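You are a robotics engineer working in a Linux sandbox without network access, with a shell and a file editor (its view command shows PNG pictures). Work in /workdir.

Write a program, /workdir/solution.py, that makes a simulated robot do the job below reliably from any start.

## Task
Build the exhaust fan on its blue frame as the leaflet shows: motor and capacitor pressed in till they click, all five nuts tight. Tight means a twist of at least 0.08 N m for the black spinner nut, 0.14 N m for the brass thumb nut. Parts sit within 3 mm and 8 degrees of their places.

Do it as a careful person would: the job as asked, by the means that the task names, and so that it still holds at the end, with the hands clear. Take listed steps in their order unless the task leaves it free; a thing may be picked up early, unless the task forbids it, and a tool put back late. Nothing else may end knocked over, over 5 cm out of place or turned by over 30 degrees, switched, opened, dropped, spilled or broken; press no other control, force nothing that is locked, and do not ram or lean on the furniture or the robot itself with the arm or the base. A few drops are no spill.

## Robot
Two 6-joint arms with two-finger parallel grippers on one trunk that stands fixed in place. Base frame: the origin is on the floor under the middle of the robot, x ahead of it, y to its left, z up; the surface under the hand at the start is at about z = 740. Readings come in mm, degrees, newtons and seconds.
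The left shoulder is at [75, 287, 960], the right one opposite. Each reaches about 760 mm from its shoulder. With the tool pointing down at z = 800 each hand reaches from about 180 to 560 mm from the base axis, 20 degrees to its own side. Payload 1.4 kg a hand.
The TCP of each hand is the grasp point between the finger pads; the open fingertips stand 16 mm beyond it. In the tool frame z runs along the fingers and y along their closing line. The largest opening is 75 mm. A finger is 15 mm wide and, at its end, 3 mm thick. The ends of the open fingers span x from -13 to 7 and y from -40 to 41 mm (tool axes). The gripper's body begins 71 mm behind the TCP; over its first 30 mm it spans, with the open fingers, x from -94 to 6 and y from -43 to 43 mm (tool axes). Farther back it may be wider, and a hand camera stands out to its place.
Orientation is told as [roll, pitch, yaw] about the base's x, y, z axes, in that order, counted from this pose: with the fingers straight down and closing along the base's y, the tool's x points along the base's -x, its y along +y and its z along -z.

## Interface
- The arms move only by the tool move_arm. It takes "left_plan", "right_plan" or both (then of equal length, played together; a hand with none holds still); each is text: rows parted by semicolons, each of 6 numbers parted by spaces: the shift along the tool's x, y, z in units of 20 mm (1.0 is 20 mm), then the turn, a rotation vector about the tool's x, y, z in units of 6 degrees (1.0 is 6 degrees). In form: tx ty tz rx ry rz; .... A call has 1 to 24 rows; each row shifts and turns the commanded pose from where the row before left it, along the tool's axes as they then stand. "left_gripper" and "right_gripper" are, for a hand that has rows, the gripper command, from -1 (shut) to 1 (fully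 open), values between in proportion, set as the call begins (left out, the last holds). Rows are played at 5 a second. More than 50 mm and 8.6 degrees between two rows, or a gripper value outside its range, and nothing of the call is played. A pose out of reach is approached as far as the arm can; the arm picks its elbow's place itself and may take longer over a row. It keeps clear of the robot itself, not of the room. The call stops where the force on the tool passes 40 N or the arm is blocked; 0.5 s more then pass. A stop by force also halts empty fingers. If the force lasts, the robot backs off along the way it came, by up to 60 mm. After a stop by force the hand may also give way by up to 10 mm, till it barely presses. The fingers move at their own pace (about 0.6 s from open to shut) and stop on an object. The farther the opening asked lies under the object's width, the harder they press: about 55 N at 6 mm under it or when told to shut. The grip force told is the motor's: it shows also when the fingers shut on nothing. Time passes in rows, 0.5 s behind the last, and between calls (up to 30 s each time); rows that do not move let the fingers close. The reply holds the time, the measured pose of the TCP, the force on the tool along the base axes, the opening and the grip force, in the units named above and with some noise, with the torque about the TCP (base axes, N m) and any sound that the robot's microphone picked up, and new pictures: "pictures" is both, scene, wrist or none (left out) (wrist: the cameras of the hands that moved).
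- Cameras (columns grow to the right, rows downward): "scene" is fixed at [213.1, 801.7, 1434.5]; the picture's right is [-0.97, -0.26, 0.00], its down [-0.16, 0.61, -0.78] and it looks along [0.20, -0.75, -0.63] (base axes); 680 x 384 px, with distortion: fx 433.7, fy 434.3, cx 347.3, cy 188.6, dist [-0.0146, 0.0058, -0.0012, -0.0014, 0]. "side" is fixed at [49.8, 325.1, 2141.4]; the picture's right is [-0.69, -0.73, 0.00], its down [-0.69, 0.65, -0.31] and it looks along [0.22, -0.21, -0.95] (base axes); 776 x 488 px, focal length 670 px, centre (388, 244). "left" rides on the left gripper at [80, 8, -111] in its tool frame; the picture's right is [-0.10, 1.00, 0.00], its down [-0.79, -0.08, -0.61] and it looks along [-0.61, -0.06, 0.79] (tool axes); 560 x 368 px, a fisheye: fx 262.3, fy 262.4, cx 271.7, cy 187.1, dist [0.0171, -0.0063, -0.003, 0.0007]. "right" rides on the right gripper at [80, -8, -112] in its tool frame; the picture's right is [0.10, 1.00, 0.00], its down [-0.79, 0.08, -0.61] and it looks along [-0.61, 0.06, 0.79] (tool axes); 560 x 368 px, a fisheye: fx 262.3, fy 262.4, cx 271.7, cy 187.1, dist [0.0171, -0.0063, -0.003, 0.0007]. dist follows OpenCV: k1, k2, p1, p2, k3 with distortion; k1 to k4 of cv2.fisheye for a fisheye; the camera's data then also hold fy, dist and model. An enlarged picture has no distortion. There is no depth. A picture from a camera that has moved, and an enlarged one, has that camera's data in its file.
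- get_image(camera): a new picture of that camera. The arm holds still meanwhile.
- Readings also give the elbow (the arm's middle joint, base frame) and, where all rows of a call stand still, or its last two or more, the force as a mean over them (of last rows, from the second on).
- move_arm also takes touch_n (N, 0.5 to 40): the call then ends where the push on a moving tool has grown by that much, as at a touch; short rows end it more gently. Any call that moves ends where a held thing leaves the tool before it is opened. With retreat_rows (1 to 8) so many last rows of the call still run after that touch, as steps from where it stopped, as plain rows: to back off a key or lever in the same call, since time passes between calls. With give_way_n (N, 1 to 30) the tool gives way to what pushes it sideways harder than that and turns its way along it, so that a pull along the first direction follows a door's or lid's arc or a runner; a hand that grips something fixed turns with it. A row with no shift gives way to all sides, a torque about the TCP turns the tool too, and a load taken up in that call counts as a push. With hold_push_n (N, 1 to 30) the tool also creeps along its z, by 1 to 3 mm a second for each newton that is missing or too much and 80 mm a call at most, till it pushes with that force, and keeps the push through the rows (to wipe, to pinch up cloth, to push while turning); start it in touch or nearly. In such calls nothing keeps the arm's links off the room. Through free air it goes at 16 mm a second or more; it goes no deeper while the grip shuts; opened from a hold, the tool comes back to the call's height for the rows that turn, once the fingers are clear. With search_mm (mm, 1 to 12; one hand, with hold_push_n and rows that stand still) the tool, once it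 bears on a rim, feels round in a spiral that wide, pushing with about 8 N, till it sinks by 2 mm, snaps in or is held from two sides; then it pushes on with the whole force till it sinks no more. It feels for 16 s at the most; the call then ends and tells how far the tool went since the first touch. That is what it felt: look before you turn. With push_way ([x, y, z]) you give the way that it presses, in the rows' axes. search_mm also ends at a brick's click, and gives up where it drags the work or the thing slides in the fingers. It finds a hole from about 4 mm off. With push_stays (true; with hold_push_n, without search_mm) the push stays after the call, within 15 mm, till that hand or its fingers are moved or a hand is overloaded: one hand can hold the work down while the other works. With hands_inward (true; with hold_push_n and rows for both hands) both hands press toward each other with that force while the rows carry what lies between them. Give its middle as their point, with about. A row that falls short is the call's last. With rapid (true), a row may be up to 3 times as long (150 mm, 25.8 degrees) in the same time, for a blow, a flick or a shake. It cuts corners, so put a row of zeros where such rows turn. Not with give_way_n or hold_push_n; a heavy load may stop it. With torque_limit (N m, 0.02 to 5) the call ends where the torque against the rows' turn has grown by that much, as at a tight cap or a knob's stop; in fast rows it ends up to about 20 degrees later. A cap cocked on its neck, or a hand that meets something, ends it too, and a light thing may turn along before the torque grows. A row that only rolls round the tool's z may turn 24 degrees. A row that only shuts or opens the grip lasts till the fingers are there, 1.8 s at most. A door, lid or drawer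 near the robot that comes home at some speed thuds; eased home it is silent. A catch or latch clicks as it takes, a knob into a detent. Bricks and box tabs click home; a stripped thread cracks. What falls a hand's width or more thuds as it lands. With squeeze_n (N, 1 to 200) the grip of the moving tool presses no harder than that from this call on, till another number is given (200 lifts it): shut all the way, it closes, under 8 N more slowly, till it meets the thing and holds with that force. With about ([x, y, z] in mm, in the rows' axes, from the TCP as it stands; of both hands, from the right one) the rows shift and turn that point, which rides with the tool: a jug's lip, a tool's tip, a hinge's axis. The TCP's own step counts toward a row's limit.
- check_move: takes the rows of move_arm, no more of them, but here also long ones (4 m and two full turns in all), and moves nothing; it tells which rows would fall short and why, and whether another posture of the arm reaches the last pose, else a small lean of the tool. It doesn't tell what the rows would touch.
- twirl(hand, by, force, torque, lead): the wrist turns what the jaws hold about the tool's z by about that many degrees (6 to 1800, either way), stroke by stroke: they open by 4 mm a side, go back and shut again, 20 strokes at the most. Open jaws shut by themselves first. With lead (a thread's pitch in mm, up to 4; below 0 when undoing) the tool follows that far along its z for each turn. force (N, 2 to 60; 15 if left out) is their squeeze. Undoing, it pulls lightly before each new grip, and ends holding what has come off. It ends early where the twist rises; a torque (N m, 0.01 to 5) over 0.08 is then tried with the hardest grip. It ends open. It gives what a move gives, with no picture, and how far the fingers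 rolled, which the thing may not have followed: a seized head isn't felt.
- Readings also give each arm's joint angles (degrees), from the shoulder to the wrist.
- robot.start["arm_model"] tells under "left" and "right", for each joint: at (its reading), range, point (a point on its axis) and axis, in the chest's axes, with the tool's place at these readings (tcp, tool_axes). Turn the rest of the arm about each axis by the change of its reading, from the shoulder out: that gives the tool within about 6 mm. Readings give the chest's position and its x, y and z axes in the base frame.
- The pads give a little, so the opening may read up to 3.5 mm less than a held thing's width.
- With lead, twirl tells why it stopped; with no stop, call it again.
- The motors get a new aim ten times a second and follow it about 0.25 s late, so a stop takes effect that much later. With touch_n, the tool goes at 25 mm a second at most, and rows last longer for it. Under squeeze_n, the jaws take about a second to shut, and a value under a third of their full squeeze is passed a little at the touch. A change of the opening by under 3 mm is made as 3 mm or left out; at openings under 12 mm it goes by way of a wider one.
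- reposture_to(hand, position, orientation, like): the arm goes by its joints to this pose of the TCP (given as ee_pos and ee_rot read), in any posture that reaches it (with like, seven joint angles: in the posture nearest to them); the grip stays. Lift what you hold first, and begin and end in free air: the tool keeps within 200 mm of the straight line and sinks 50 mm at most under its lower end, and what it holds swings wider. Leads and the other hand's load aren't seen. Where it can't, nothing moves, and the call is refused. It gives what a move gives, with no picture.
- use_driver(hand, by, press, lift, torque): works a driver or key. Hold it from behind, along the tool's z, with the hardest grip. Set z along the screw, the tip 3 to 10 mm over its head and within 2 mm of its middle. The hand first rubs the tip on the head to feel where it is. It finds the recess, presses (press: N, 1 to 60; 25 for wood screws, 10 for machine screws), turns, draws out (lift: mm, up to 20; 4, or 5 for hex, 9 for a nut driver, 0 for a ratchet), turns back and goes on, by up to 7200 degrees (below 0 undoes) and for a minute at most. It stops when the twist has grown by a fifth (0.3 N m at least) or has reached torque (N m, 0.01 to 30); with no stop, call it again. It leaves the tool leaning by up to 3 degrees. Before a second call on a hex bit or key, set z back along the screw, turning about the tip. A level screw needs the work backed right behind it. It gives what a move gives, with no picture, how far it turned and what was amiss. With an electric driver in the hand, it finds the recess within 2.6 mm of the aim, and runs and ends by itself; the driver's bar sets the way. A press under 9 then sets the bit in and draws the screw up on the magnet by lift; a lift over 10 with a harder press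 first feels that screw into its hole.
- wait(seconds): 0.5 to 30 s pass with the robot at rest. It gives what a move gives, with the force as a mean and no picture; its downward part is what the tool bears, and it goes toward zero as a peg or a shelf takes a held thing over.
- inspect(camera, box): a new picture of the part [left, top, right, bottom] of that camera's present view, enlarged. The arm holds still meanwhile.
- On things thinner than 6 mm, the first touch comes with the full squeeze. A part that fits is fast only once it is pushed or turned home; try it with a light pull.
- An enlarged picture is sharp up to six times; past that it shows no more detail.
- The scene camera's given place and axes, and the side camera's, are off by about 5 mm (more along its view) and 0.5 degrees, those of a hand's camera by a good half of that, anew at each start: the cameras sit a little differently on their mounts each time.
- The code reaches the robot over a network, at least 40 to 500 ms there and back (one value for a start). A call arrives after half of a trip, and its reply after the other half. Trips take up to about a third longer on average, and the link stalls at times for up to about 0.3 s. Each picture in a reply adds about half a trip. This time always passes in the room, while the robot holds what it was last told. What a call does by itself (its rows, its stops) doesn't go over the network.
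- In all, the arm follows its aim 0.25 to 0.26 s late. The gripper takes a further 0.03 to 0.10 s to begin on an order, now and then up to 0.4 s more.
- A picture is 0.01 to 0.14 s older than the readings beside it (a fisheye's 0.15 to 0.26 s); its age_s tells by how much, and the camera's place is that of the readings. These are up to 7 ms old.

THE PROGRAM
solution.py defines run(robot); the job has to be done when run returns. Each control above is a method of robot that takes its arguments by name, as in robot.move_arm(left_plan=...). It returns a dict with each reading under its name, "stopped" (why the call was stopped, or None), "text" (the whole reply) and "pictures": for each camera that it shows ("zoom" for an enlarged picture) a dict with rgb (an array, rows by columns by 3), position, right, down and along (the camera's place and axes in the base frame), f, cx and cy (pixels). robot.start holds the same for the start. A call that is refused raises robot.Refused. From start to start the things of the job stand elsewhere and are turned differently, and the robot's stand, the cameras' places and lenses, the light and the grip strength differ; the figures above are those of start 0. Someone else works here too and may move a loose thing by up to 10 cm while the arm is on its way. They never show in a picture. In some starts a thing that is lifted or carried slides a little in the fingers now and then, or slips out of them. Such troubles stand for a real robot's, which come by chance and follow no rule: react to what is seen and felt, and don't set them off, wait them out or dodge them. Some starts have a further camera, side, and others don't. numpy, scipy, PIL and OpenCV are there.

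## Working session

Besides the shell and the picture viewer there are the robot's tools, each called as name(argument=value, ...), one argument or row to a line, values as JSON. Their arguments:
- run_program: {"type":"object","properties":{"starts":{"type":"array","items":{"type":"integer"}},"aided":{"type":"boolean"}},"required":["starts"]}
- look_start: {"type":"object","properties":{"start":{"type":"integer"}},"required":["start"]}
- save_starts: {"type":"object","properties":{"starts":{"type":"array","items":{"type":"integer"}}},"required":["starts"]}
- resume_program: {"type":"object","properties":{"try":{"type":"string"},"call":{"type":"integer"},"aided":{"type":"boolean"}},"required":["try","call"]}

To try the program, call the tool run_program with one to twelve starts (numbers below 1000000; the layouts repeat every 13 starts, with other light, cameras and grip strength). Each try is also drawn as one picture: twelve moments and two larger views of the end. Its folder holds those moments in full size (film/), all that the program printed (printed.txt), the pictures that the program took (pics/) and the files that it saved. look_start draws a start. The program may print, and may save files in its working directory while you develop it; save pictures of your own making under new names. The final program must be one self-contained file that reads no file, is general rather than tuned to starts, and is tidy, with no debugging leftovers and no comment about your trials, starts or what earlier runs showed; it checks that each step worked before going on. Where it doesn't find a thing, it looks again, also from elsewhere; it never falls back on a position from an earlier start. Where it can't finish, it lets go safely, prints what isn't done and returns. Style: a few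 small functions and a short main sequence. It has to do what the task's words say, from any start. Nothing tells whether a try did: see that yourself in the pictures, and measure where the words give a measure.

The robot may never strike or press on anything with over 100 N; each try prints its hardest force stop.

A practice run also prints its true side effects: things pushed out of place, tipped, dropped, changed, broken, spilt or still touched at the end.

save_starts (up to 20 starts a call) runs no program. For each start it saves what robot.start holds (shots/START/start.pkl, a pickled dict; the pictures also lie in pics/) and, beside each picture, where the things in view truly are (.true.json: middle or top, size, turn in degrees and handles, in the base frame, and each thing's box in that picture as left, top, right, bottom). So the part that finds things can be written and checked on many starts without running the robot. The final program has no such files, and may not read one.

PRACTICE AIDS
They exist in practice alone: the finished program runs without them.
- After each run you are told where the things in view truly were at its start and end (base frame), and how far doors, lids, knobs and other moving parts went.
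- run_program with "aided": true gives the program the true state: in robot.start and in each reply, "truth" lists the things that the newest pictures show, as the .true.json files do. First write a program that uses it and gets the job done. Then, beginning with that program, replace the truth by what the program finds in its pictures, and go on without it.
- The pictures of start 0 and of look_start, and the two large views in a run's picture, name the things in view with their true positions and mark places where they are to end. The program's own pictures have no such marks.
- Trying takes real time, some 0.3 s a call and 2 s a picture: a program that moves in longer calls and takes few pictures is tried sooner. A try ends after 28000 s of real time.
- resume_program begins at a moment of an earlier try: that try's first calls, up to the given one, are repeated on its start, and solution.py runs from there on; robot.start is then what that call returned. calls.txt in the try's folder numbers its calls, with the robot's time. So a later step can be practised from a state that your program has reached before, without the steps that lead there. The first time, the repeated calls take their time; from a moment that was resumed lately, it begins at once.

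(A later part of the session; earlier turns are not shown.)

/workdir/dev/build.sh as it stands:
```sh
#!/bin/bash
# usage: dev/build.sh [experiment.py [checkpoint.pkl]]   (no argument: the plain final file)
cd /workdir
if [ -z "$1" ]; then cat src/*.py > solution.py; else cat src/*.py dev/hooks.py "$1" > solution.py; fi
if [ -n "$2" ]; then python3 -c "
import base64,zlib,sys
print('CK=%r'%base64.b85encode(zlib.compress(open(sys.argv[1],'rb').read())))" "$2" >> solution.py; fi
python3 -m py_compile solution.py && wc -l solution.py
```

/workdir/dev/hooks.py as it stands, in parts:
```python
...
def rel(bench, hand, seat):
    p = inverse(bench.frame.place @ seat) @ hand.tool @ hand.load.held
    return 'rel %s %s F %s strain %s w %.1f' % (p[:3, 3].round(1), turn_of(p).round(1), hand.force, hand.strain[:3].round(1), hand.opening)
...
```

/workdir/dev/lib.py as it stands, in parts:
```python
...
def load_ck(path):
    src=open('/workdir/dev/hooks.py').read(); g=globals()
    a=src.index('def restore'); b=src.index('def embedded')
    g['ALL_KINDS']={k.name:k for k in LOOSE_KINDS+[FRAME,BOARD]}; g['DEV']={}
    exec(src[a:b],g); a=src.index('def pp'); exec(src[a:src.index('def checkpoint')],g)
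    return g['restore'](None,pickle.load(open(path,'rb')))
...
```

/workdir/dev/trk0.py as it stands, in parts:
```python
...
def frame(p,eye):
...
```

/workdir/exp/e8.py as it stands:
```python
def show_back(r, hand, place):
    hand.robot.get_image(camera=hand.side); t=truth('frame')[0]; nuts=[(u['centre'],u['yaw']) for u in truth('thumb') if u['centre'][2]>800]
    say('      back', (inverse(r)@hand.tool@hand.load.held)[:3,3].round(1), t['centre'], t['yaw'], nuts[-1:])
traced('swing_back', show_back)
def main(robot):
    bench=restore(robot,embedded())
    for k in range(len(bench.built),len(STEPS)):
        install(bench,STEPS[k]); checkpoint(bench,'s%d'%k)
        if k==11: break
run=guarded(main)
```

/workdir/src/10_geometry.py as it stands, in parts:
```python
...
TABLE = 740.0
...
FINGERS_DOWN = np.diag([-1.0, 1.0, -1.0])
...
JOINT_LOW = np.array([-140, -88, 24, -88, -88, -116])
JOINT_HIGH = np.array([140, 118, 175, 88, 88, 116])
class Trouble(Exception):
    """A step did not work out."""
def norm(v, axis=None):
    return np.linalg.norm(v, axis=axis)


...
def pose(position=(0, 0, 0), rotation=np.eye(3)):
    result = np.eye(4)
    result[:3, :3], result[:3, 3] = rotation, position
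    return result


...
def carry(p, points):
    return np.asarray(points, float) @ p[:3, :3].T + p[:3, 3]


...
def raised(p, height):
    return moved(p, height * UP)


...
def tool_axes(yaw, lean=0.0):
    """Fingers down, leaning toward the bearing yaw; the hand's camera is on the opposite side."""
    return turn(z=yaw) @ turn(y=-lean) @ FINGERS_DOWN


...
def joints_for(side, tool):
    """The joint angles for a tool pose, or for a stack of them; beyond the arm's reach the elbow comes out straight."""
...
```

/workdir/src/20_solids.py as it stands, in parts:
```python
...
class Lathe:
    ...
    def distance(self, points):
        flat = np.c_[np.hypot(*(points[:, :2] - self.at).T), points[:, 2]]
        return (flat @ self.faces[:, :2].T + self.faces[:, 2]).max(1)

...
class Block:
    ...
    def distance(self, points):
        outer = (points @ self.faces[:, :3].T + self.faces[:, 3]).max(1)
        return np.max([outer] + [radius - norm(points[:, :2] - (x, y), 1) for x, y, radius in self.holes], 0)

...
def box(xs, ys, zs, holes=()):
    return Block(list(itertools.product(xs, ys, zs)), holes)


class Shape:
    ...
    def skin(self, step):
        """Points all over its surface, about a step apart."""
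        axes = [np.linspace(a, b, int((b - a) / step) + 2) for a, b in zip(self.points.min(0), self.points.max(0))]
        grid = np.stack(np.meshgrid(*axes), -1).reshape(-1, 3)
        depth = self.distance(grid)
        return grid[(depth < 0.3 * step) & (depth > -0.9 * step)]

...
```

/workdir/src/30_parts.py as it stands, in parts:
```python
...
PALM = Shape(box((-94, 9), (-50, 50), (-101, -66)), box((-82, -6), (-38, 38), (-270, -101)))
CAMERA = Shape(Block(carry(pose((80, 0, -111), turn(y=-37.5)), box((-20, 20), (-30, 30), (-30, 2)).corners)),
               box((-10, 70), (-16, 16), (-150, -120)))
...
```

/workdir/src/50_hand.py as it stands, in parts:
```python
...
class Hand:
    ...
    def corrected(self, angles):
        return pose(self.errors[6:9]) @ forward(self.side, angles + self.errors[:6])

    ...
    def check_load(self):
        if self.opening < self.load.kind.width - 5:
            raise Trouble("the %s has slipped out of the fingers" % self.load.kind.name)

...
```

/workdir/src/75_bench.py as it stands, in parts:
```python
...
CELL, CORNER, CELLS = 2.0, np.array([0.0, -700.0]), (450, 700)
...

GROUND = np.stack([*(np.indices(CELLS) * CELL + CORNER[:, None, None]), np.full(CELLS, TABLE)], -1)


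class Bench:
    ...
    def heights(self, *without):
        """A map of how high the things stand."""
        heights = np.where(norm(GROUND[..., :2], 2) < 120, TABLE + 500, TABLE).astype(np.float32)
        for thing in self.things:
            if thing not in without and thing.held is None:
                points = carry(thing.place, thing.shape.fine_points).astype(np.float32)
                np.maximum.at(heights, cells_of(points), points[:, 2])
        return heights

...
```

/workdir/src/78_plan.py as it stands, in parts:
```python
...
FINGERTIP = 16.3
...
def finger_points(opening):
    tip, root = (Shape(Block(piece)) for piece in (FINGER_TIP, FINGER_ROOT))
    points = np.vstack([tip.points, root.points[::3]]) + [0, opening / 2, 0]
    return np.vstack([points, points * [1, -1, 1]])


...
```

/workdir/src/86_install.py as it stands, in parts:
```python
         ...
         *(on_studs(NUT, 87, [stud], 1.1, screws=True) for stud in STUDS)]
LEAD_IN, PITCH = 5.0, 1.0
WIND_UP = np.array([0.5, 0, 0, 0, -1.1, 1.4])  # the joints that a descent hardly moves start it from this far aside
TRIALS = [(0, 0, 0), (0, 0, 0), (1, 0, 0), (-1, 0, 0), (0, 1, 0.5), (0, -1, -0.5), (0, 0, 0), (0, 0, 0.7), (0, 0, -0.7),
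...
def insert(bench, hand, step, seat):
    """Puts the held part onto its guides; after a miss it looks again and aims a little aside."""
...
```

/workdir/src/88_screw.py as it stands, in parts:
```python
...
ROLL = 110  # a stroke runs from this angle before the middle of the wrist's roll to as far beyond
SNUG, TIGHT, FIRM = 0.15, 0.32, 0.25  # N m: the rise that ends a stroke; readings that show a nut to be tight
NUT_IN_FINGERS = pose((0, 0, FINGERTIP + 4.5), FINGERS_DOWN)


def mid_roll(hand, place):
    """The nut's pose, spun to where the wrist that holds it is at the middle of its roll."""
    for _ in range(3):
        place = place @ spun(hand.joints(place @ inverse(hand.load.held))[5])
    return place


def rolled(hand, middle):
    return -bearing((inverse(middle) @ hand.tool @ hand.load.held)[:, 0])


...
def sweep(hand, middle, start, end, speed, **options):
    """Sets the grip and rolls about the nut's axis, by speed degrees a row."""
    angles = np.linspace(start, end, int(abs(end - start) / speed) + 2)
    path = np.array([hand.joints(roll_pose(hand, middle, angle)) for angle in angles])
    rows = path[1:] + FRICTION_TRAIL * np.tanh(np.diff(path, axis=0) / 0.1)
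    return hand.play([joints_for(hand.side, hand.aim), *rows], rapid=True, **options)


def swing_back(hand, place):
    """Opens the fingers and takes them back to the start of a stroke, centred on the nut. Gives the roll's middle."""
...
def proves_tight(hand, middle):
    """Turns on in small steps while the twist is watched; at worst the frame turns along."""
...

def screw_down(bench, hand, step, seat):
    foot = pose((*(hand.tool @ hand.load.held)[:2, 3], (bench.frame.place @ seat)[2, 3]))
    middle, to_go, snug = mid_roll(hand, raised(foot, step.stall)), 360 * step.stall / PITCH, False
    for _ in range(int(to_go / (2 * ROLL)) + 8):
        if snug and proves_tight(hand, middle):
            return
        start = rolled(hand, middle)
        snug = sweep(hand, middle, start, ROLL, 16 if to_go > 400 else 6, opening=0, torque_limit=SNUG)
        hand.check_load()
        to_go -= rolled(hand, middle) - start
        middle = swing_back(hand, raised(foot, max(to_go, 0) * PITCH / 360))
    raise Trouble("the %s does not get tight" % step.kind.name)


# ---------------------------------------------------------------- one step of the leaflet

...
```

run_program(
  starts=[0],
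)

```text
start 0: the program ran to its end; ended at 4 s after 42 calls; force stops 0; side effects: none; picture: runs/034_start0/film.png
truly, at the start (base frame, mm): blue exhaust fan frame middle [466.0, 63.0, 791.0], turned -93.0 degrees; yellow shaft collar middle [451.0, -110.0, 746.0], turned -125.0 degrees; small red rotor middle [282.0, 52.0, 755.0], turned -121.0 degrees; cream duct ring middle [375.0, 307.0, 756.0], turned -96.0 degrees; small black guard middle [557.0, 255.0, 759.0], turned 178.0 degrees; long spacer middle [368.0, -85.0, 786.0], turned 90.0 degrees; long spacer middle [368.0, -135.0, 786.0], turned 90.0 degrees; long spacer middle [368.0, -185.0, 786.0], turned 90.0 degrees; long spacer middle [368.0, -235.0, 786.0], turned 90.0 degrees; small grey motor middle [569.0, -94.0, 762.0], turned -175.0 degrees; small round capacitor middle [447.0, -293.0, 750.0], turned -71.0 degrees; black spinner nut middle [346.0, -288.0, 749.0], turned -7.0 degrees; brass thumb nut middle [238.0, -323.0, 747.0], turned 77.0 degrees; brass thumb nut middle [490.0, -210.0, 747.0], turned 107.0 degrees; brass thumb nut middle [286.0, -319.0, 747.0], turned -39.0 degrees; brass thumb nut middle [213.0, -138.0, 747.0], turned -171.0 degrees
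truly, at the end (base frame, mm): blue exhaust fan frame middle [466.0, 63.0, 791.0], turned -93.0 degrees; yellow shaft collar middle [451.0, -110.0, 746.0], turned -125.0 degrees; small red rotor middle [282.0, 52.0, 755.0], turned -121.0 degrees; cream duct ring middle [375.0, 307.0, 756.0], turned -96.0 degrees; small black guard middle [557.0, 255.0, 759.0], turned 178.0 degrees; long spacer middle [368.0, -85.0, 786.0], turned 90.0 degrees; long spacer middle [368.0, -135.0, 786.0], turned 90.0 degrees; long spacer middle [368.0, -185.0, 786.0], turned 90.0 degrees; long spacer middle [368.0, -235.0, 786.0], turned 90.0 degrees; small grey motor middle [569.0, -94.0, 762.0], turned -175.0 degrees; small round capacitor middle [447.0, -293.0, 750.0], turned -71.0 degrees; black spinner nut middle [346.0, -288.0, 749.0], turned -7.0 degrees; brass thumb nut middle [238.0, -323.0, 747.0], turned 77.0 degrees; brass thumb nut middle [490.0, -210.0, 747.0], turned 107.0 degrees; brass thumb nut middle [286.0, -319.0, 747.0], turned -39.0 degrees; brass thumb nut middle [213.0, -138.0, 747.0], turned -171.0 degrees
```

```bash
cd /workdir && cat runs/034_start0/dev.txt | cut -c1-400; python3 - <<'E'
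import pickle
o=pickle.load(open('runs/034_start0/chk.pkl','rb'))
for x in o[:2]: print(x[:3],x[3][:900])
E
```

```text
   0.0 #42 dict_keys(['stopped', 'right hand would fall short'])
   0.0 #42 END pics 0 real 8 cpu 1
(-140, 0, 0) right hand would fall short: row 12, 13, 14, 15, 16, 17, 18, 19, 20, 21, 22, 23, 24 (row 12: the arm would meet the robot's body; short by 5.0 mm and 0.0 degrees; no clear posture reaches the last pose from here; it does with the tool turned by [-11.0, 11.0, 0.0] degrees about the base axes)
(-140, 0, -20) every row is in reach
```

```bash
cd /workdir && cat > /tmp/chk.py <<'E'
import sys,re; sys.path.insert(0,'dev')
from lib import *
o=pickle.load(open('runs/034_start0/chk.pkl','rb'))
plate=box((-80,160),(-440,440),(810,850))
xs=[None]+list(range(310,175,-6))
for y,yaw,lean,t in o:
    m=re.search(r'\(row (\d+): ([^;]*); short by ([\d.]+)',t)
    if not m: print(y,yaw,lean,t[:40],end=' | '); k=23; sh=0
    else: k=int(m[1])-1; sh=float(m[3]); print(y,yaw,lean,'row',k,m[2][:40],sh,end=' | ')
    if k==0: print(); continue
    T=pose((xs[k]+sh,y,750),tool_axes(yaw,lean))
    g=[plate.distance(carry(T,p)).min().round() for p in (CAMERA.skin(5),PALM.skin(6),finger_points(74.9))]
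    print('x',xs[k]+sh,'gaps cam,palm,fingers',g, 'slack',np.minimum(joints_for('right',T)-JOINT_LOW,JOINT_HIGH-joints_for('right',T)).min().round())
E
python3 /tmp/chk.py | sed 's/np.float64//g'
```

```text
-140 0 0 row 11 the arm would meet the robot's body 5.0 | x 255.0 gaps cam,palm,fingers [(1.0), (86.0), (88.0)] slack 44.0
-140 0 -20 every row is in reach | x 178 gaps cam,palm,fingers [(24.0), (32.0), (27.0)] slack 44.0
-140 0 20 row 3 the arm would meet the robot's body 5.0 | x 303.0 gaps cam,palm,fingers [(-6.0), (85.0), (114.0)] slack 36.0
-140 30 0 row 13 the arm would meet the robot's body 5.0 | x 243.0 gaps cam,palm,fingers [(-3.0), (50.0), (44.0)] slack 44.0
-140 30 -20 row 23 the arm would meet the robot's body 9.0 | x 187.0 gaps cam,palm,fingers [(24.0), (14.0), (8.0)] slack 48.0
-140 30 20 row 6 the arm would meet the robot's body 4.0 | x 284.0 gaps cam,palm,fingers [(-17.0), (62.0), (66.0)] slack 31.0
-140 60 0 row 17 the arm would meet the robot's body 8.0 | x 222.0 gaps cam,palm,fingers [(-3.0), (14.0), (1.0)] slack 40.0
-140 60 -20 row 18 the arm would meet the robot's body 5.0 | x 213.0 gaps cam,palm,fingers [(24.0), (17.0), (3.0)] slack 45.0
-140 60 20 row 15 the arm would meet the robot's body 7.0 | x 233.0 gaps cam,palm,fingers [(-20.0), (8.0), (1.0)] slack 22.0
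-140 90 0 row 16 the arm would meet the robot's body 8.0 | x 228.0 gaps cam,palm,fingers [(38.0), (18.0), (2.0)] slack 38.0
-140 90 -20 row 1 the arm would meet the other arm 130.0 | x 440.0 gaps cam,palm,fingers [(250.0), (230.0), (214.0)] slack 29.0
-140 90 20 row 16 the arm would meet the robot's body 8.0 | x 228.0 gaps cam,palm,fingers [(38.0), (18.0), (2.0)] slack 24.0
-140 120 0 row 10 the arm would meet the robot's body 9.0 | x 265.0 gaps cam,palm,fingers [(86.0), (15.0), (5.0)] slack 40.0
-140 120 -20 row 0 the arm would meet the other arm 36.0 | 
-140 120 20 row 12 the arm would meet the robot's body 8.0 | x 252.0 gaps cam,palm,fingers [(94.0), (16.0), (7.0)] slack 33.0
-140 -60 0 row 16 the arm would meet the robot's body 4.0 | x 224.0 gaps cam,palm,fingers [(-3.0), (16.0), (3.0)] slack 23.0
-140 -60 -20 row 18 the arm would meet the robot's body 4.0 | x 212.0 gaps cam,palm,fingers [(24.0), (16.0), (2.0)] slack 27.0
-140 -60 20 row 12 the arm would meet the robot's body 6.0 | x 250.0 gaps cam,palm,fingers [(-10.0), (25.0), (18.0)] slack 12.0
-140 -90 0 row 8 joint 6 at its end (1 is at the shoulder 7.0 | x 275.0 gaps cam,palm,fingers [(85.0), (65.0), (49.0)] slack -2.0
-140 -90 -20 row 16 the arm would meet the robot's body 8.0 | x 228.0 gaps cam,palm,fingers [(38.0), (18.0), (2.0)] slack 5.0
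-140 -90 20 row 0 joint 6 at its end (1 is at the shoulder 8.0 | 
-320 0 0 row 11 the arm would meet the robot's body 5.0 | x 255.0 gaps cam,palm,fingers [(1.0), (86.0), (88.0)] slack 32.0
-320 0 -20 every row is in reach | x 178 gaps cam,palm,fingers [(24.0), (32.0), (27.0)] slack 32.0
-320 0 20 row 3 the arm would meet the robot's body 4.0 | x 302.0 gaps cam,palm,fingers [(-7.0), (85.0), (113.0)] slack 23.0
-320 30 0 row 13 the arm would meet the robot's body 5.0 | x 243.0 gaps cam,palm,fingers [(-3.0), (50.0), (44.0)] slack 28.0
-320 30 -20 row 23 the arm would meet the robot's body 9.0 | x 187.0 gaps cam,palm,fingers [(24.0), (14.0), (8.0)] slack 31.0
-320 30 20 row 6 the arm would meet the robot's body 4.0 | x 284.0 gaps cam,palm,fingers [(-17.0), (62.0), (66.0)] slack 21.0
-320 60 0 row 17 the arm would meet the robot's body 9.0 | x 223.0 gaps cam,palm,fingers [(-3.0), (15.0), (2.0)] slack 19.0
-320 60 -20 row 18 the arm would meet the robot's body 5.0 | x 213.0 gaps cam,palm,fingers [(24.0), (17.0), (3.0)] slack 30.0
-320 60 20 row 15 the arm would meet the robot's body 6.0 | x 232.0 gaps cam,palm,fingers [(-18.0), (7.0), (0.0)] slack 13.0
-320 90 0 row 16 the arm would meet the robot's body 8.0 | x 228.0 gaps cam,palm,fingers [(38.0), (18.0), (2.0)] slack 16.0
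-320 90 -20 row 16 the arm would meet the robot's body 8.0 | x 228.0 gaps cam,palm,fingers [(38.0), (18.0), (2.0)] slack 21.0
-320 90 20 row 16 the arm would meet the robot's body 8.0 | x 228.0 gaps cam,palm,fingers [(38.0), (18.0), (2.0)] slack 13.0
-320 120 0 row 10 the arm would meet the robot's body 10.0 | x 266.0 gaps cam,palm,fingers [(87.0), (16.0), (6.0)] slack 2.0
-320 120 -20 row 10 the arm would meet the robot's body 4.0 | x 260.0 gaps cam,palm,fingers [(56.0), (-3.0), (15.0)] slack 13.0
-320 120 20 row 0 joint 6 at its end (1 is at the shoulder 13.0 | 
-320 -60 0 row 16 the arm would meet the robot's body 5.0 | x 225.0 gaps cam,palm,fingers [(-3.0), (17.0), (4.0)] slack 22.0
-320 -60 -20 row 18 the arm would meet the robot's body 4.0 | x 212.0 gaps cam,palm,fingers [(24.0), (16.0), (2.0)] slack 34.0
-320 -60 20 row 12 the arm would meet the robot's body 6.0 | x 250.0 gaps cam,palm,fingers [(-10.0), (25.0), (18.0)] slack 15.0
-320 -90 0 row 16 the arm would meet the robot's body 8.0 | x 228.0 gaps cam,palm,fingers [(38.0), (18.0), (2.0)] slack 18.0
-320 -90 -20 row 16 the arm would meet the robot's body 8.0 | x 228.0 gaps cam,palm,fingers [(38.0), (18.0), (2.0)] slack 27.0
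-320 -90 20 row 16 the arm would meet the robot's body 8.0 | x 228.0 gaps cam,palm,fingers [(38.0), (18.0), (2.0)] slack 15.0
```

```bash
cd /workdir && python3 - <<'E'
import re
p='src/75_bench.py'; s=open(p).read()
s=s.replace("""        heights = np.where(norm(GROUND[..., :2], 2) < 120, TABLE + 500, TABLE).astype(np.float32)
""","""        heights = ROBOT_HEIGHTS.astype(np.float32)
""")
s=s.replace("""np.full(CELLS, TABLE)], -1)
""","""np.full(CELLS, TABLE)], -1)
ROBOT_HEIGHTS = np.select([GROUND[..., 0] < 100, GROUND[..., 0] < 170], [1240, 852], TABLE)  # its posts and its deck
""")
open(p,'w').write(s)
p='exp/e8.py'; s=open(p).read()
s=s.replace("        if k==11: break\n","        if k==12: break\n")
open(p,'w').write(s)
E
dev/build.sh exp/e8.py runs/033_start0/ck_618_s10.pkl
```

```text
1840 solution.py
```

resume_program(
  try="runs/033_start0",
  call=618,
  aided=true,
)

```text
start 0: the program ran to its end; ended at 1244 s after 174 calls; force stops 0; side effects: none; picture: runs/035_start0/film.png
truly, at the start (base frame, mm): blue exhaust fan frame middle [466.0, 63.0, 791.0], turned -93.0 degrees; yellow shaft collar middle [451.0, -110.0, 746.0], turned -125.0 degrees; small red rotor middle [282.0, 52.0, 755.0], turned -121.0 degrees; cream duct ring middle [375.0, 307.0, 756.0], turned -96.0 degrees; small black guard middle [557.0, 255.0, 759.0], turned 178.0 degrees; long spacer middle [368.0, -85.0, 786.0], turned 90.0 degrees; long spacer middle [368.0, -135.0, 786.0], turned 90.0 degrees; long spacer middle [368.0, -185.0, 786.0], turned 90.0 degrees; long spacer middle [368.0, -235.0, 786.0], turned 90.0 degrees; small grey motor middle [569.0, -94.0, 762.0], turned -175.0 degrees; small round capacitor middle [447.0, -293.0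, 750.0], turned -71.0 degrees; black spinner nut middle [346.0, -288.0, 749.0], turned -7.0 degrees; brass thumb nut middle [238.0, -323.0, 747.0], turned 77.0 degrees; brass thumb nut middle [490.0, -210.0, 747.0], turned 107.0 degrees; brass thumb nut middle [286.0, -319.0, 747.0], turned -39.0 degrees; brass thumb nut middle [213.0, -138.0, 747.0], turned -171.0 degrees
truly, at the end (base frame, mm): blue exhaust fan frame middle [287.0, 57.0, 791.0], turned -7.0 degrees; small red rotor middle [287.0, 58.0, 812.0], turned 31.0 degrees; cream duct ring middle [286.0, 57.0, 808.0], turned -97.0 degrees; small black guard middle [287.0, 57.0, 844.0], turned 83.0 degrees; long spacer middle [214.0, -1.0, 784.0], turned 62.0 degrees; long spacer middle [229.0, 130.0, 784.0], turned 72.0 degrees; long spacer middle [344.0, -17.0, 784.0], turned 64.0 degrees; long spacer middle [360.0, 114.0, 784.0], turned 75.0 degrees; small grey motor middle [286.0, 52.0, 792.0], turned -7.0 degrees; small round capacitor middle [340.0, 50.0, 767.0], turned -145.0 degrees; black spinner nut middle [287.0, 57.0, 836.0], turned 33.0 degrees; brass thumb nut middle [238.0, -323.0, 747.0], turned 77.0 degrees; brass thumb nut middle [230.0, 130.0, 835.0], turned 125.0 degrees; brass thumb nut middle [286.0, -319.0, 747.0], turned -39.0 degrees; brass thumb nut middle [213.0, -1.0, 835.0], turned 126.0 degrees; peg board middle [323.0, -160.0, 752.0], turned -90.0 degrees
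truly, parts that move: brown spares box lid flap turns from 90 (shut) to 0 (open) degrees: 0 at the start, 0 to 0 on the way, 0 at the end; brown spares box left lid wing turns from 90 (shut) to 0 (open) degrees: 0 at the start, 0 to 0 on the way, 0 at the end; brown spares box lid turns from 90 (shut) to 0 (open) degrees: 0 at the start, 0 to 0 on the way, 0 at the end
```

```bash
cd /workdir && cut -c1-200 runs/035_start0/dev.txt | sed 's/np.float64//g' | awk '!/rehearse/' | head -120
```

```text
   0.0 #618 PLAN thumb nut right via [207.7 -135.8 740.0|t0.0 b-0 y-171.0] -> [290.0 -210.0 748.0|t0.0 b0 y130.0] w 22.5 lean 15 -> 15 j [ 30.  27. 133.  27.  12.  49.] [  0.  21. 140.  19.  15.  79.]
 907.3 #623   examine thumb nut mark 0.67 [202.2 -137.9 740.7|t0.3 b13 y-171.0] moved [-5.5 -2.2  0.7 -0.1  0.3 -0. ]
 910.6 #627   examine thumb nut mark 0.63 [201.9 -137.7 741.8|t0.5 b37 y-170.8] moved [-0.3  0.2  1.8 -0.2  0.1  0.3]
 913.4 #630   sink 3 left [-0.93  0.05 -0.97 -0.17  0.    0.33]
 916.2 #632   picked thumb nut width 21.1 force [-0.1 -0.8 -4.1] held [-2.14 -0.   20.11] nominal [-2.72 -0.   18.94]
 921.9 #635   load share 0.62 held [-2.79  0.01 21.35] [-22.14  -6.14 148.25] width 21.1
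 925.6 #639   sink 4 left [-0.17  0.46 -0.73  0.16  0.1   0.06]
 927.3 #640 STOPPED move_arm stopped in row 5 (right hand): the force on the tool changed by as much as was asked; the commanded pose now lies on the row's line, as far along as the tool got
 931.8 #645   examine thumb nut mark 0.70 [296.6 -209.9 748.8|t0.5 b71 y130.6] moved [ 6.6  0.1  0.8 -0.5  0.2  0.6]
 931.8 #645 PLAN thumb nut right final [296.6 -209.9 748.8|t0.5 b71 y130.6] -> [221.7 -5.1 829.2|t0.4 b89 y144.8] w 22.5 lean 1 -> 0 j [ 28.  23. 131.  25.  -0. -44.] [ 64.  29.  99.  52.   0. -22.]
 941.6 #650   examine thumb nut mark 0.73 [297.7 -214.6 749.1|t0.5 b55 y130.4] moved [ 1.  -4.7  1.   0.1  0.1 -0.2]
 944.9 #654   examine thumb nut mark 0.71 [297.4 -214.2 748.5|t0.7 b37 y130.2] moved [-0.3  0.3  0.4  0.   0.2 -0.2]
 948.5 #658   sink 4 left [ 0.56  0.37 -0.33 -0.2   0.08 -0.4 ]
 951.3 #660   picked thumb nut width 21.4 force [ 0.4  0.1 -3.6] held [-0.47  0.   19.63] nominal [ 0.   0.  19.3]
 956.0 #664   load share 0.70 held [-0.1  -0.04 19.55] [ -0.06   0.17 -59.6 ] width 21.4
 956.0 #664   frame share 0.82 moved [ 0.4  0.2 -0.8  0.2 -0.   0.1] [293.7 54.4 741.0|t0.1 b103 y-5.1] [([299.0, 54.0, 791.0], -5.0, 0)]
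 961.5 #669   load share 0.68 held [ 0.03 -0.13 19.35] [  0.11   0.29 -59.6 ] width 21.4
 961.5 #669   frame share 0.82 moved [-1.7  0.3  0.2  0.1 -0.   0.2] [292.0 54.7 741.2|t0.1 b136 y-4.9] [([299.0, 54.0, 791.0], -5.0, 0)]
 965.3 #670   RAN IN thumb nut entry 13.1 rel [-1.8 -1.6 13.9] [-0.4  0.2 -0.4] F [ 2.1  3.8 18. ] strain [ 7.8  1.7 -5.6] w 21.4
 965.3 #670   LOWER MISS rel [-1.8 -1.6 13.9] [-0.4  0.2 -0.4] F [ 2.1  3.8 18. ] strain [ 7.8  1.7 -5.6] w 21.4 
 969.6 #675   load share 0.69 held [ 0.02 -0.09 19.4 ] [ -0.06   0.31 -59.6 ] width 21.4
 969.6 #675   frame share 0.84 moved [ 1.4  0.4 -0.1  0.1  0.1 -0.1] [293.4 55.0 741.1|t0.0 b-4 y-5.0] [([299.0, 54.0, 791.0], -5.0, 0)]
 973.5 #676   RAN IN thumb nut entry 13.1 rel [-0.1  1.6  7.8] [ 0.1 -0.1  0.1] F [-0.3  0.4  4.1] strain [8.8 3.4 0.5] w 21.4
 973.5 #676   LOWER in rel [-0.1  1.6  7.8] [ 0.1 -0.1  0.1] F [-0.3  0.4  4.1] strain [8.8 3.4 0.5] w 21.4 
 977.1 #677     sweep -25->108 v16 [ 4.   3.1 -1.6] Tz 0.07 w 21.4  
 983.1 #681       back [2.6 0.1 0.5] [299.0, 54.0, 791.0] -5.0 [([227.0, -5.0, 841.0], 12.0)]
 989.6 #682     sweep -111->108 v16 [ 2.1  2.5 -1. ] Tz 0.07 w 21.8  
 994.2 #685       back [ 0.5  0.5 -0.1] [299.0, 54.0, 791.0] -5.0 [([227.0, -5.0, 840.0], 153.0)]
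 999.1 #686     sweep -111->108 v16 [ 0.5  4.1 -1.4] Tz 0.06 w 21.8  
1002.9 #688       back [-0.2  1.2 -0.3] [297.0, 54.0, 791.0] -6.0 [([225.0, -5.0, 840.0], -66.0)]
1009.2 #689     sweep -110->108 v16 [ 0.3  4.8 -1.4] Tz 0.08 w 21.4  
1013.5 #691       back [-0.5  1.7 -0.5] [297.0, 54.0, 791.0] -6.0 [([225.0, -5.0, 839.0], 76.0)]
1019.6 #692     sweep -110->108 v16 [ 0.1  4.  -1.4] Tz 0.1 w 21.4  
1023.4 #694       back [-1.   0.9  0.7] [296.0, 54.0, 791.0] -5.0 [([224.0, -6.0, 839.0], -141.0)]
1030.3 #695     sweep -110->108 v16 [-0.9  4.8 -1. ] Tz 0.05 w 21.8  
1034.2 #697       back [-1.3  1.4 -0.2] [296.0, 53.0, 791.0] -5.0 [([224.0, -6.0, 838.0], 0.0)]
1040.3 #698     sweep -110->107 v16 [-0.6  4.6 -1.6] Tz 0.08 w 21.8  
1044.1 #700       back [-0.9  2.2 -0.6] [296.0, 53.0, 791.0] -5.0 [([224.0, -7.0, 837.0], 140.0)]
1050.6 #701     sweep -110->108 v16 [-0.4  5.1 -1.8] Tz 0.08 w 21.4  
1054.6 #703       back [-0.5  2.  -1.5] [295.0, 54.0, 791.0] -6.0 [([223.0, -5.0, 837.0], -79.0)]
1061.2 #704     sweep -111->108 v16 [-1.1  4.7 -2. ] Tz 0.07 w 21.8  
1065.1 #706       back [-1.2  1.1 -1. ] [296.0, 53.0, 791.0] -5.0 [([225.0, -8.0, 836.0], 63.0)]
1071.6 #707     sweep -110->108 v16 [-0.9  5.  -2. ] Tz 0.09 w 21.8  
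1077.1 #711       back [1.8 2.1 0.1] [295.0, 54.0, 791.0] -5.0 [([223.0, -6.0, 836.0], -157.0)]
1079.5 #712 STOPPED move_arm stopped in row 7 (right hand): the torque grew by the amount asked; the commanded pose is now the measured one
1079.5 #712     sweep -111->-36 v16 [-3.3  4.   0.2] Tz -0.35 w 21.4 STOP 
1082.3 #715       back [ 1.  -0.7 -0.3] [295.0, 54.0, 791.0] -5.0 [([223.0, -6.0, 835.0], 128.0)]
1084.1 #716     sweep -110->-111 v2 [ 0.8 -0.2  1.2] Tz 0.37 w 21.8  
1088.8 #721   frame share 0.89 moved [-3.5  1.5  0.9  0.   0.1  0.4] [289.8 56.5 742.0|t0.1 b-2 y-4.6] [([295.0, 54.0, 791.0], -5.0, 0)]
1088.8 #721 INSTALLED thumb nut [([223.0, -6.0, 835.0], 127.0, 0), ([295.0, 54.0, 791.0], -5.0, 0)]
1088.8 #721 CHECKPOINT s11
1088.8 #721 PLAN thumb nut right final [484.7 -207.8 740.0|t0.0 b0 y107.0] -> [229.6 127.6 829.2|t0.1 b-2 y145.4] w 22.5 lean 0 -> 0 j [ 6. 50. 84. 45.  0. 78.] [63. 45. 72. 62.  0. 96.]
1100.4 #726   examine thumb nut mark 0.70 [482.2 -206.0 739.7|t0.6 b68 y107.0] moved [-2.5  1.8 -0.3 -0.6  0.2 -0. ]
1105.2 #732   examine thumb nut mark 0.66 [481.9 -205.7 738.4|t0.8 b55 y106.8] moved [-0.4  0.2 -1.6 -0.1  0.2 -0.2]
1108.8 #736   sink 4 left [-0.47 -0.74 -1.05 -0.32  0.33 -0.08]
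1111.6 #738   picked thumb nut width 21.4 force [ 4.8  0.9 -2.7] held [-0.64  0.   20.36] nominal [ 0.   0.  19.3]
1117.7 #742   load share 0.75 held [-0.64 -0.11 20.39] [   0.05    0.48 -179.93] width 21.4
1117.7 #742   frame share 0.99 moved [-0.7 -1.2  0.6 -0.  -0.1 -0.4] [289.1 55.3 742.6|t0.0 b111 y-5.0] [([295.0, 54.0, 791.0], -5.0, 0)]
1123.3 #747   load share 0.73 held [-0.72 -0.05 20.59] [  -0.11    0.19 -179.93] width 21.4
1123.3 #747   frame share 0.97 moved [-0.8 -0.2 -0.4  0.1  0.1 -0.2] [288.3 55.1 742.2|t0.1 b-24 y-5.2] [([295.0, 54.0, 791.0], -5.0, 0)]
1127.2 #748   RAN IN thumb nut entry 13.1 rel [ 0.1 -0.1  6. ] [-0.  -0.1  0.1] F [3.7 6.4 7.2] strain [-0.2  0.4 -1.9] w 21.4
1127.2 #748   LOWER in rel [ 0.1 -0.1  6. ] [-0.  -0.1  0.1] F [3.7 6.4 7.2] strain [-0.2  0.4 -1.9] w 21.4 
1128.2 #749     sweep 102->108 v16 [-0.  -2.1 -0.7] Tz 0.05 w 21.4  
1132.1 #751       back [ 0.2 -0.2 -0.7] [295.0, 54.0, 791.0] -5.0 [([223.0, -6.0, 835.0], 127.0)]
1137.8 #752     sweep -110->109 v16 [-0.2  3.3 -1.4] Tz 0.1 w 21.4  
1141.6 #754       back [-1.9 -0.8 -0.6] [294.0, 54.0, 791.0] -5.0 [([222.0, -6.0, 835.0], 127.0)]
1148.1 #755     sweep -109->109 v16 [ 1.3  3.3 -1. ] Tz 0.07 w 21.8  
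1152.0 #757       back [-1.3 -0.5  0. ] [292.0, 56.0, 791.0] -6.0 [([220.0, -3.0, 835.0], 126.0)]
1158.1 #758     sweep -109->109 v16 [ 1.2  4.8 -0.9] Tz 0.05 w 21.4  
1163.9 #762       back [2.6 0.1 1.7] [291.0, 56.0, 791.0] -6.0 [([218.0, -3.0, 835.0], 126.0)]
1170.4 #763     sweep -110->109 v16 [2.3 7.4 0.6] Tz 0.1 w 21.8  
1174.3 #765       back [-1.9  0.6 -1. ] [291.0, 56.0, 791.0] -6.0 [([218.0, -3.0, 835.0], 126.0)]
1181.2 #766     sweep -109->109 v16 [ 2.   7.3 -1.1] Tz 0.12 w 21.8  
1185.0 #768       back [-1.6  0.8 -0.9] [288.0, 57.0, 791.0] -7.0 [([215.0, -1.0, 835.0], 126.0)]
1192.0 #769     sweep -109->110 v16 [ 3.7  7.4 -1.1] Tz 0.06 w 21.4  
1195.4 #771       back [-0.9  0.2 -0.8] [289.0, 58.0, 791.0] -7.0 [([215.0, 0.0, 835.0], 125.0)]
1201.1 #772     sweep -109->109 v16 [ 1.5  8.6 -2. ] Tz 0.1 w 21.4  
1206.5 #776       back [-1.1  1.2 -1.1] [288.0, 56.0, 791.0] -6.0 [([215.0, -2.0, 835.0], 126.0)]
1213.2 #777     sweep -110->110 v16 [ 4.5  9.2 -0.7] Tz 0.1 w 21.8  
1217.0 #779       back [-1.   0.1 -1.2] [288.0, 58.0, 791.0] -8.0 [([214.0, 1.0, 835.0], 125.0)]
1223.2 #780     sweep -109->109 v16 [ 6.2  8.  -0.3] Tz 0.06 w 21.4  
1227.0 #782       back [ 1.1 -1.4 -1.7] [289.0, 58.0, 791.0] -9.0 [([214.0, 3.0, 835.0], 124.0)]
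1232.8 #783 STOPPED move_arm stopped in row 15 (right hand): the torque grew by the amount asked; the commanded pose is now the measured one
1232.8 #783     sweep -109->85 v16 [ 3.5  9.7 -2.9] Tz -0.31 w 21.4 STOP 
1236.0 #785       back [-2.2 -1.1 -0.2] [287.0, 57.0, 791.0] -7.0 [([213.0, 0.0, 835.0], 125.0)]
1237.7 #786     sweep -110->-110 v2 [ 3.4 -0.3  0.5] Tz 0.31 w 21.8  
1239.0 #787     sweep -106->-106 v2 [4.2 0.2 0.4] Tz 0.35 w 21.8  
1243.5 #792   frame share 0.80 moved [-5.2  4.1  1.  -0.  -0.  -1.7] [283.1 59.2 743.2|t0.0 b-11 y-6.9] [([287.0, 57.0, 791.0], -7.0, 0)]
1243.5 #792 INSTALLED thumb nut [([230.0, 130.0, 835.0], 125.0, 0), ([213.0, -1.0, 835.0], 126.0, 0), ([287.0, 57.0, 791.0], -7.0, 0)]
1243.5 #792 CHECKPOINT s12
1243.5 #792 END pics 42 real 1067 cpu 10
```

```bash
cd /workdir
cat > /tmp/ax.py <<'E'
import sys; sys.path.insert(0,'dev')
from lib import *
b=load_ck('runs/035_start0/ck_721_s11.pkl'); h=b.hands[1]; print(h.side)
L=pickle.load(open('runs/035_start0/log.pkl','rb'))
T=None; prev=None; a=None
for i,(name,k,r,p) in enumerate(L):
    if 'right_ee_pos' not in r: continue
    h.reply=r; tool=h.corrected(joints_for('right',h.reading))
    if k.get('torque_limit'):
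        s,e=prev,tool
        A=np.array([e[:2,1],e[:2,0]-s[:2,0]]); rhs=[e[:2,1]@e[:2,3], e[:2,0]@e[:2,3]-s[:2,0]@s[:2,3]]
        a=np.linalg.solve(A+1e-9,rhs); ex=e[:2,0]@(e[:2,3]-a); S=s
    if name=='get_image' and a is not None:
        n=min([t['centre'] for t in r['truth'] if 'thumb' in t['name']],key=lambda c:norm(c[:2]-a))
        print(619+i,'axis',a.round(1),'truth',n,'diff',(a-n[:2]).round(1),'ex %.1f'%ex,'start',S[:3,3].round(1),'end',e[:3,3].round(1),'xs',S[:2,0])
    prev=tool
E
python3 /tmp/ax.py
```

```text
right
```

```bash
cd /workdir && python3 - <<'E'
import pickle
L=pickle.load(open('runs/035_start0/log.pkl','rb'))
for x in L[58:64]: print(x[0],{k:v for k,v in x[1].items() if 'plan' not in k},list(x[2].keys())[:30] if x[0]=='get_image' else '')
E
sed -i "s/    if 'right_ee_pos' not in r: continue/    if name=='get_image' and a is not None:\n        n=min([t['centre'] for t in r['truth'] if 'thumb' in t['name']],key=lambda c:norm(c[:2]-a))\n        print(619+i,'axis',a.round(1),'truth',n,'diff',(a-n[:2]).round(1),'ex %.1f'%ex,'start',S[:3,3].round(1),'end',e[:3,3].round(1),'xs',S[:2,0])\n    if 'right_ee_pos' not in r: continue/" /tmp/ax.py; python3 /tmp/ax.py
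```

```text
move_arm {'rapid': True, 'torque_limit': 0.15, 'right_gripper': -1.0} 
move_arm {'rapid': True, 'right_gripper': 0.05473965287049398} 
move_arm {} 
move_arm {} 
get_image {'camera': 'right'} ['stopped', 'text', 'taken', 'truth']
move_arm {'rapid': True, 'torque_limit': 0.15, 'right_gripper': -1.0} 
right
681 axis [217.6  -5.2] truth [227.0, -5.0, 841.0] diff [-9.4 -0.2] ex 0.7 start [221.6  -6.2 855.2] end [217.1  -4.6 854. ] xs [-0.08 -1.  ]
685 axis [221.2  -4.7] truth [227.0, -5.0, 840.0] diff [-5.8  0.3] ex 1.2 start [222.5  -4.2 857.1] end [220.4  -3.8 855.7] xs [ 0.99 -0.15]
688 axis [219.6  -4.5] truth [225.0, -5.0, 840.0] diff [-5.4  0.5] ex 0.7 start [220.2  -4.7 856. ] end [219.1  -4.  854.6] xs [ 0.99 -0.15]
691 axis [218.6  -4.2] truth [225.0, -5.0, 839.0] diff [-6.4  0.8] ex 1.0 start [219.3  -5.9 855.2] end [217.9  -3.4 854.1] xs [ 0.99 -0.17]
694 axis [218.3  -4.8] truth [224.0, -6.0, 839.0] diff [-5.7  1.2] ex 0.2 start [218.4  -5.7 854.3] end [218.2  -4.6 853.4] xs [ 0.99 -0.17]
697 axis [218.   -5.2] truth [224.0, -6.0, 838.0] diff [-6.   0.8] ex 0.9 start [218.8  -6.4 854.8] end [217.4  -4.5 853.3] xs [ 0.99 -0.17]
700 axis [218.3  -5.3] truth [224.0, -7.0, 837.0] diff [-5.7  1.7] ex 0.6 start [218.7  -5.9 853.4] end [217.9  -4.8 851.9] xs [ 0.99 -0.17]
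703 axis [217.8  -4.4] truth [223.0, -5.0, 837.0] diff [-5.2  0.6] ex 0.6 start [218.3  -5.6 852.5] end [217.4  -3.9 851.3] xs [ 0.99 -0.16]
706 axis [218.1  -5.8] truth [225.0, -8.0, 836.0] diff [-6.9  2.2] ex 0.6 start [218.8  -5.  851. ] end [217.7  -5.4 850.3] xs [ 0.99 -0.16]
711 axis [217.9  -5.5] truth [223.0, -6.0, 836.0] diff [-5.1  0.5] ex 1.3 start [219.   -6.4 850.8] end [217.1  -4.6 849.9] xs [ 0.99 -0.16]
715 axis [216.3  -3.1] truth [223.0, -6.0, 835.0] diff [-6.7  2.9] ex 4.9 start [221.1  -4.1 851.4] end [216.8  -8.  851.5] xs [ 0.99 -0.15]
751 axis [ 27.6 300.8] truth [235.0, 125.0, 841.0] diff [-207.4  175.8] ex -262.1 start [226.9 128.3 856. ] end [225.6 129.  857.3] xs [-0.82  0.57]
754 axis [227.4 127.7] truth [234.0, 126.0, 841.0] diff [-6.6  1.7] ex 0.7 start [228.  127.2 857.6] end [226.9 128.1 856.8] xs [ 1.   -0.05]
757 axis [227.6 129.2] truth [234.0, 128.0, 840.0] diff [-6.4  1.2] ex 0.4 start [227.7 125.1 857.1] end [227.4 129.4 856.8] xs [ 1.   -0.06]
762 axis [226.8 129.2] truth [232.0, 129.0, 840.0] diff [-5.2  0.2] ex 1.1 start [227.7 125.7 857.1] end [226.  129.9 856.2] xs [ 1.   -0.06]
765 axis [226.  130.1] truth [232.0, 128.0, 839.0] diff [-6.   2.1] ex 2.7 start [228.6 130.  858.2] end [224.  131.9 857.1] xs [ 1.   -0.04]
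768 axis [225.1 130.4] truth [231.0, 131.0, 838.0] diff [-5.9 -0.6] ex 1.7 start [226.5 125.5 854.8] end [223.9 131.5 854.8] xs [ 1.   -0.07]
771 axis [225.5 132.1] truth [232.0, 131.0, 838.0] diff [-6.5  1.1] ex 1.3 start [226.4 125.9 854.3] end [224.6 133.  854.2] xs [ 1.   -0.06]
776 axis [224.7 129.8] truth [229.0, 129.0, 837.0] diff [-4.3  0.8] ex 2.7 start [227.2 126.4 853.8] end [222.7 131.6 852.6] xs [ 1.   -0.06]
779 axis [224.9 132.9] truth [231.0, 132.0, 837.0] diff [-6.1  0.9] ex 2.0 start [226.6 127.3 853. ] end [223.4 134.3 853.4] xs [ 1.   -0.05]
782 axis [226.1 134.2] truth [234.0, 134.0, 836.0] diff [-7.9  0.2] ex 1.6 start [227.2 126.2 852.2] end [225.  135.3 853.1] xs [ 1.   -0.07]
785 axis [225.9 132.1] truth [230.0, 131.0, 835.0] diff [-4.1  1.1] ex 3.8 start [229.4 127.5 851.1] end [222.2 133.3 849.9] xs [ 1.   -0.07]
```

```bash
cd /workdir && python3 - <<'E'
p='src/88_screw.py'; s=open(p).read()
s=s.replace("""NUT_IN_FINGERS = pose((0, 0, FINGERTIP + 4.5), FINGERS_DOWN)
""","""THREAD_TURNS, PITCH = 6, 1.0
NUT_IN_FINGERS = pose((0, 0, FINGERTIP + 5.5), FINGERS_DOWN)
""")
old=s[s.index("def screw_down"):s.index("# ---------------------------------------------------------------- one step")]
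new='''def axis_of_stroke(before, after):
    """Where the nut stands: midway between the fingers, and as far along the pads after a stroke as before it."""
    (along, across, _, end), (first_along, _, _, start) = after[:2].T, before[:2].T
    return np.linalg.solve([across, along - first_along], [across @ end, along @ end - first_along @ start])


def screw_down(bench, hand, step, seat):
    foot = pose((*(hand.tool @ hand.load.held)[:2, 3], (bench.frame.place @ seat)[2, 3]))
    middle, to_go, snug = mid_roll(hand, raised(foot, THREAD_TURNS * PITCH)), 360 * THREAD_TURNS, False
    for _ in range(int(to_go / (2 * ROLL)) + 10):
        if snug and proves_tight(hand, middle):
            return
        before, start = hand.tool, rolled(hand, middle)
        snug = sweep(hand, middle, start, ROLL, 16 if to_go > 600 else 7, opening=0, torque_limit=SNUG)
        hand.check_load()
        to_go -= rolled(hand, middle) - start
        if rolled(hand, middle) - start > 100:
            foot[:2, 3] += 0.7 * (axis_of_stroke(before, hand.tool) - foot[:2, 3])
        middle = swing_back(hand, raised(foot, max(to_go, 0) * PITCH / 360))
    raise Trouble("the %s does not get tight" % step.kind.name)


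'''
s=s.replace(old,new); open(p,'w').write(s)
p='src/86_install.py'; s=open(p).read()
s=s.replace("LEAD_IN, PITCH = 5.0, 1.0\n","LEAD_IN = 5.0  # how far a nut drops over the tip of its thread\n"); open(p,'w').write(s)
E
cat dev/t4.py dev/layouts.py; ls runs/*/views.pkl; cat shots/0/pics/000_left.json | head -40 | tr -d ' \n'
```

```text
import sys; sys.path.insert(0,'/workdir/dev')
from lib import *
V=pickle.load(open('runs/010_start4/views.pkl','rb'))+pickle.load(open('runs/010_start5/views.pkl','rb'))
K={'rotor':ROTOR,'guard':GUARD,'duct':DUCT,'motor':MOTOR,'spacer':SPACER,'capacitor':CAPACITOR,'spinner':SPINNER,'thumb':NUT,'collar':COLLAR}
rival={NUT:COLLAR,COLLAR:NUT,CAPACITOR:SPACER,SPACER:CAPACITOR,MOTOR:CAPACITOR}
out={}
for i,d in enumerate(V):
    k=[K[w] for w in K if w in d['t']['name']]
    if not k: continue
    k=k[0]; v=View(d['pic'],d['camera'],hand_shapes(d['tool'],d['opening'])); c=np.array(d['t']['centre'])-[5.4,0,0]+([0,-0,0] if i>36 else [0,7,0])
    if k is SPACER: c[2]=824
    fl=748 if d['t']['foot_top_z'][0]>=746 else 740; t=time.time(); px=v.pixels(c)[0] if k is not MOTOR else min((b.mean(0) for b in blobs(v.colours['grey'])[:3]),key=lambda m:norm(m-v.pixels(c)[0])); P,q=examine(k,v,list(resting_poses(k,v,px,fl)),20 if k in(MOTOR,DUCT,GUARD,ROTOR) else 14); dt=time.time()-t
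    s='%d:%.2f'%(i,q)
    if P is not None:
        s+='/t%d(%d)/z%.0f'%(angle_between(P[:3,2],UP),d['t']['tilt'],carry(P,k.shape.points)[:,2].min()-740)
        if k is CAPACITOR: s+='/L%.1f/y%d'%(label_evidence(v,P),bearing(P[:,2]))
    if k in rival: s+='/r%.2f'%examine(rival[k],v,list(resting_poses(rival[k],v,px,fl)),14)[1]
    out.setdefault(k.name,[]).append(s); out[k.name+' time']=[str(round(dt,1))]
for k in out: print(k,' '.join(out[k]))
import json,glob,pickle,sys,numpy as np,cv2
sys.path.insert(0,'dev')
from base0 import *
def truth(s):
    T={}
    for f in glob.glob(f'shots/{s}/pics/*.true.json'):
        for t in json.load(open(f))['things']: T[(t['name'],tuple(t['centre']))]=t
    return list(T.values())
def pr(c,P):
    d=P-c['position']; x,y,z=d@c['right'],d@c['down'],d@c['along']
    if c.get('model')=='fisheye' or 'dist' not in c: return project(c,P)
    x=x/z;y=y/z; k=c['dist']; r2=x*x+y*y; s=1+k[0]*r2+k[1]*r2*r2
    return np.c_[c['cx']+c['f']*(x*s+2*k[2]*x*y+k[3]*(r2+2*x*x)),c['cy']+c.get('fy',c['f'])*(y*s+k[2]*(r2+2*y*y)+2*k[3]*x*y)]
if __name__=='__main__':
    S=2.; tiles=[]
    for s in range(13):
        st=pickle.load(open(f'shots/{s}/start.pkl','rb'))
        X,Y=np.meshgrid(np.arange(850,130,-S),np.arange(520,-480,-S),indexing='ij'); P=np.c_[X.ravel(),Y.ravel(),X.ravel()*0+740]
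        c=st['pictures'].get('side',st['pictures']['scene']) if len(sys.argv)<2 else st['pictures'][sys.argv[1]]
        uv=pr(c,P).astype(np.float32).reshape(*X.shape,2); im=cv2.remap(c['rgb'],uv[...,0],uv[...,1],1)[...,::-1].copy()
        px=lambda p:(int((520-p[1])/S),int((850-p[0])/S))
        for t in truth(s):
            n=t['name']; p=np.array(t['centre']); a=t['size']
            col=(0,255,255) if 'nut' in n and 'brass' in n else (0,255,0)
            if max(a[:2])>120 or 'motor' in n or 'capac' in n:
                R=Rz(t['yaw'])[:2,:2]; h=np.array(a[:2])/2
                if 'motor' in n or 'capac' in n: cv2.putText(im,n.split()[-1][0].upper(),px(p),0,.5,(255,0,255),2); continue
                cv2.polylines(im,[np.array([px(p[:2]+R@(h*k)) for k in([1,1],[1,-1],[-1,-1],[-1,1])])],True,col)
            else: cv2.circle(im,px(p),int(a[0]/2/S),col)
        for y in(300,-300): cv2.circle(im,px((60,y)),int(460/S),(255,255,255))
        cv2.putText(im,str(s),(5,20),0,.7,(0,255,255),2); tiles.append(im)
    tiles+=[tiles[0]*0]*3
    cv2.imwrite('v/m.png',np.vstack([np.hstack(tiles[i:i+4]) for i in range(0,16,4)]))
runs/010_start4/views.pkl
runs/010_start5/views.pkl
{"position":[181.9,94.2,1129.4],"right":[0.1048,0.9945,-0.0007],"down":[0.7808,-0.0819,0.6193],"along":[0.6159,-0.0654,-0.7851],"f":262.3,"cx":271.7,"cy":187.1,"fy":262.4,"dist":[0.0171,-0.0063,-0.003,0.0007],"model":"fisheye","age_s":0.18}
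```

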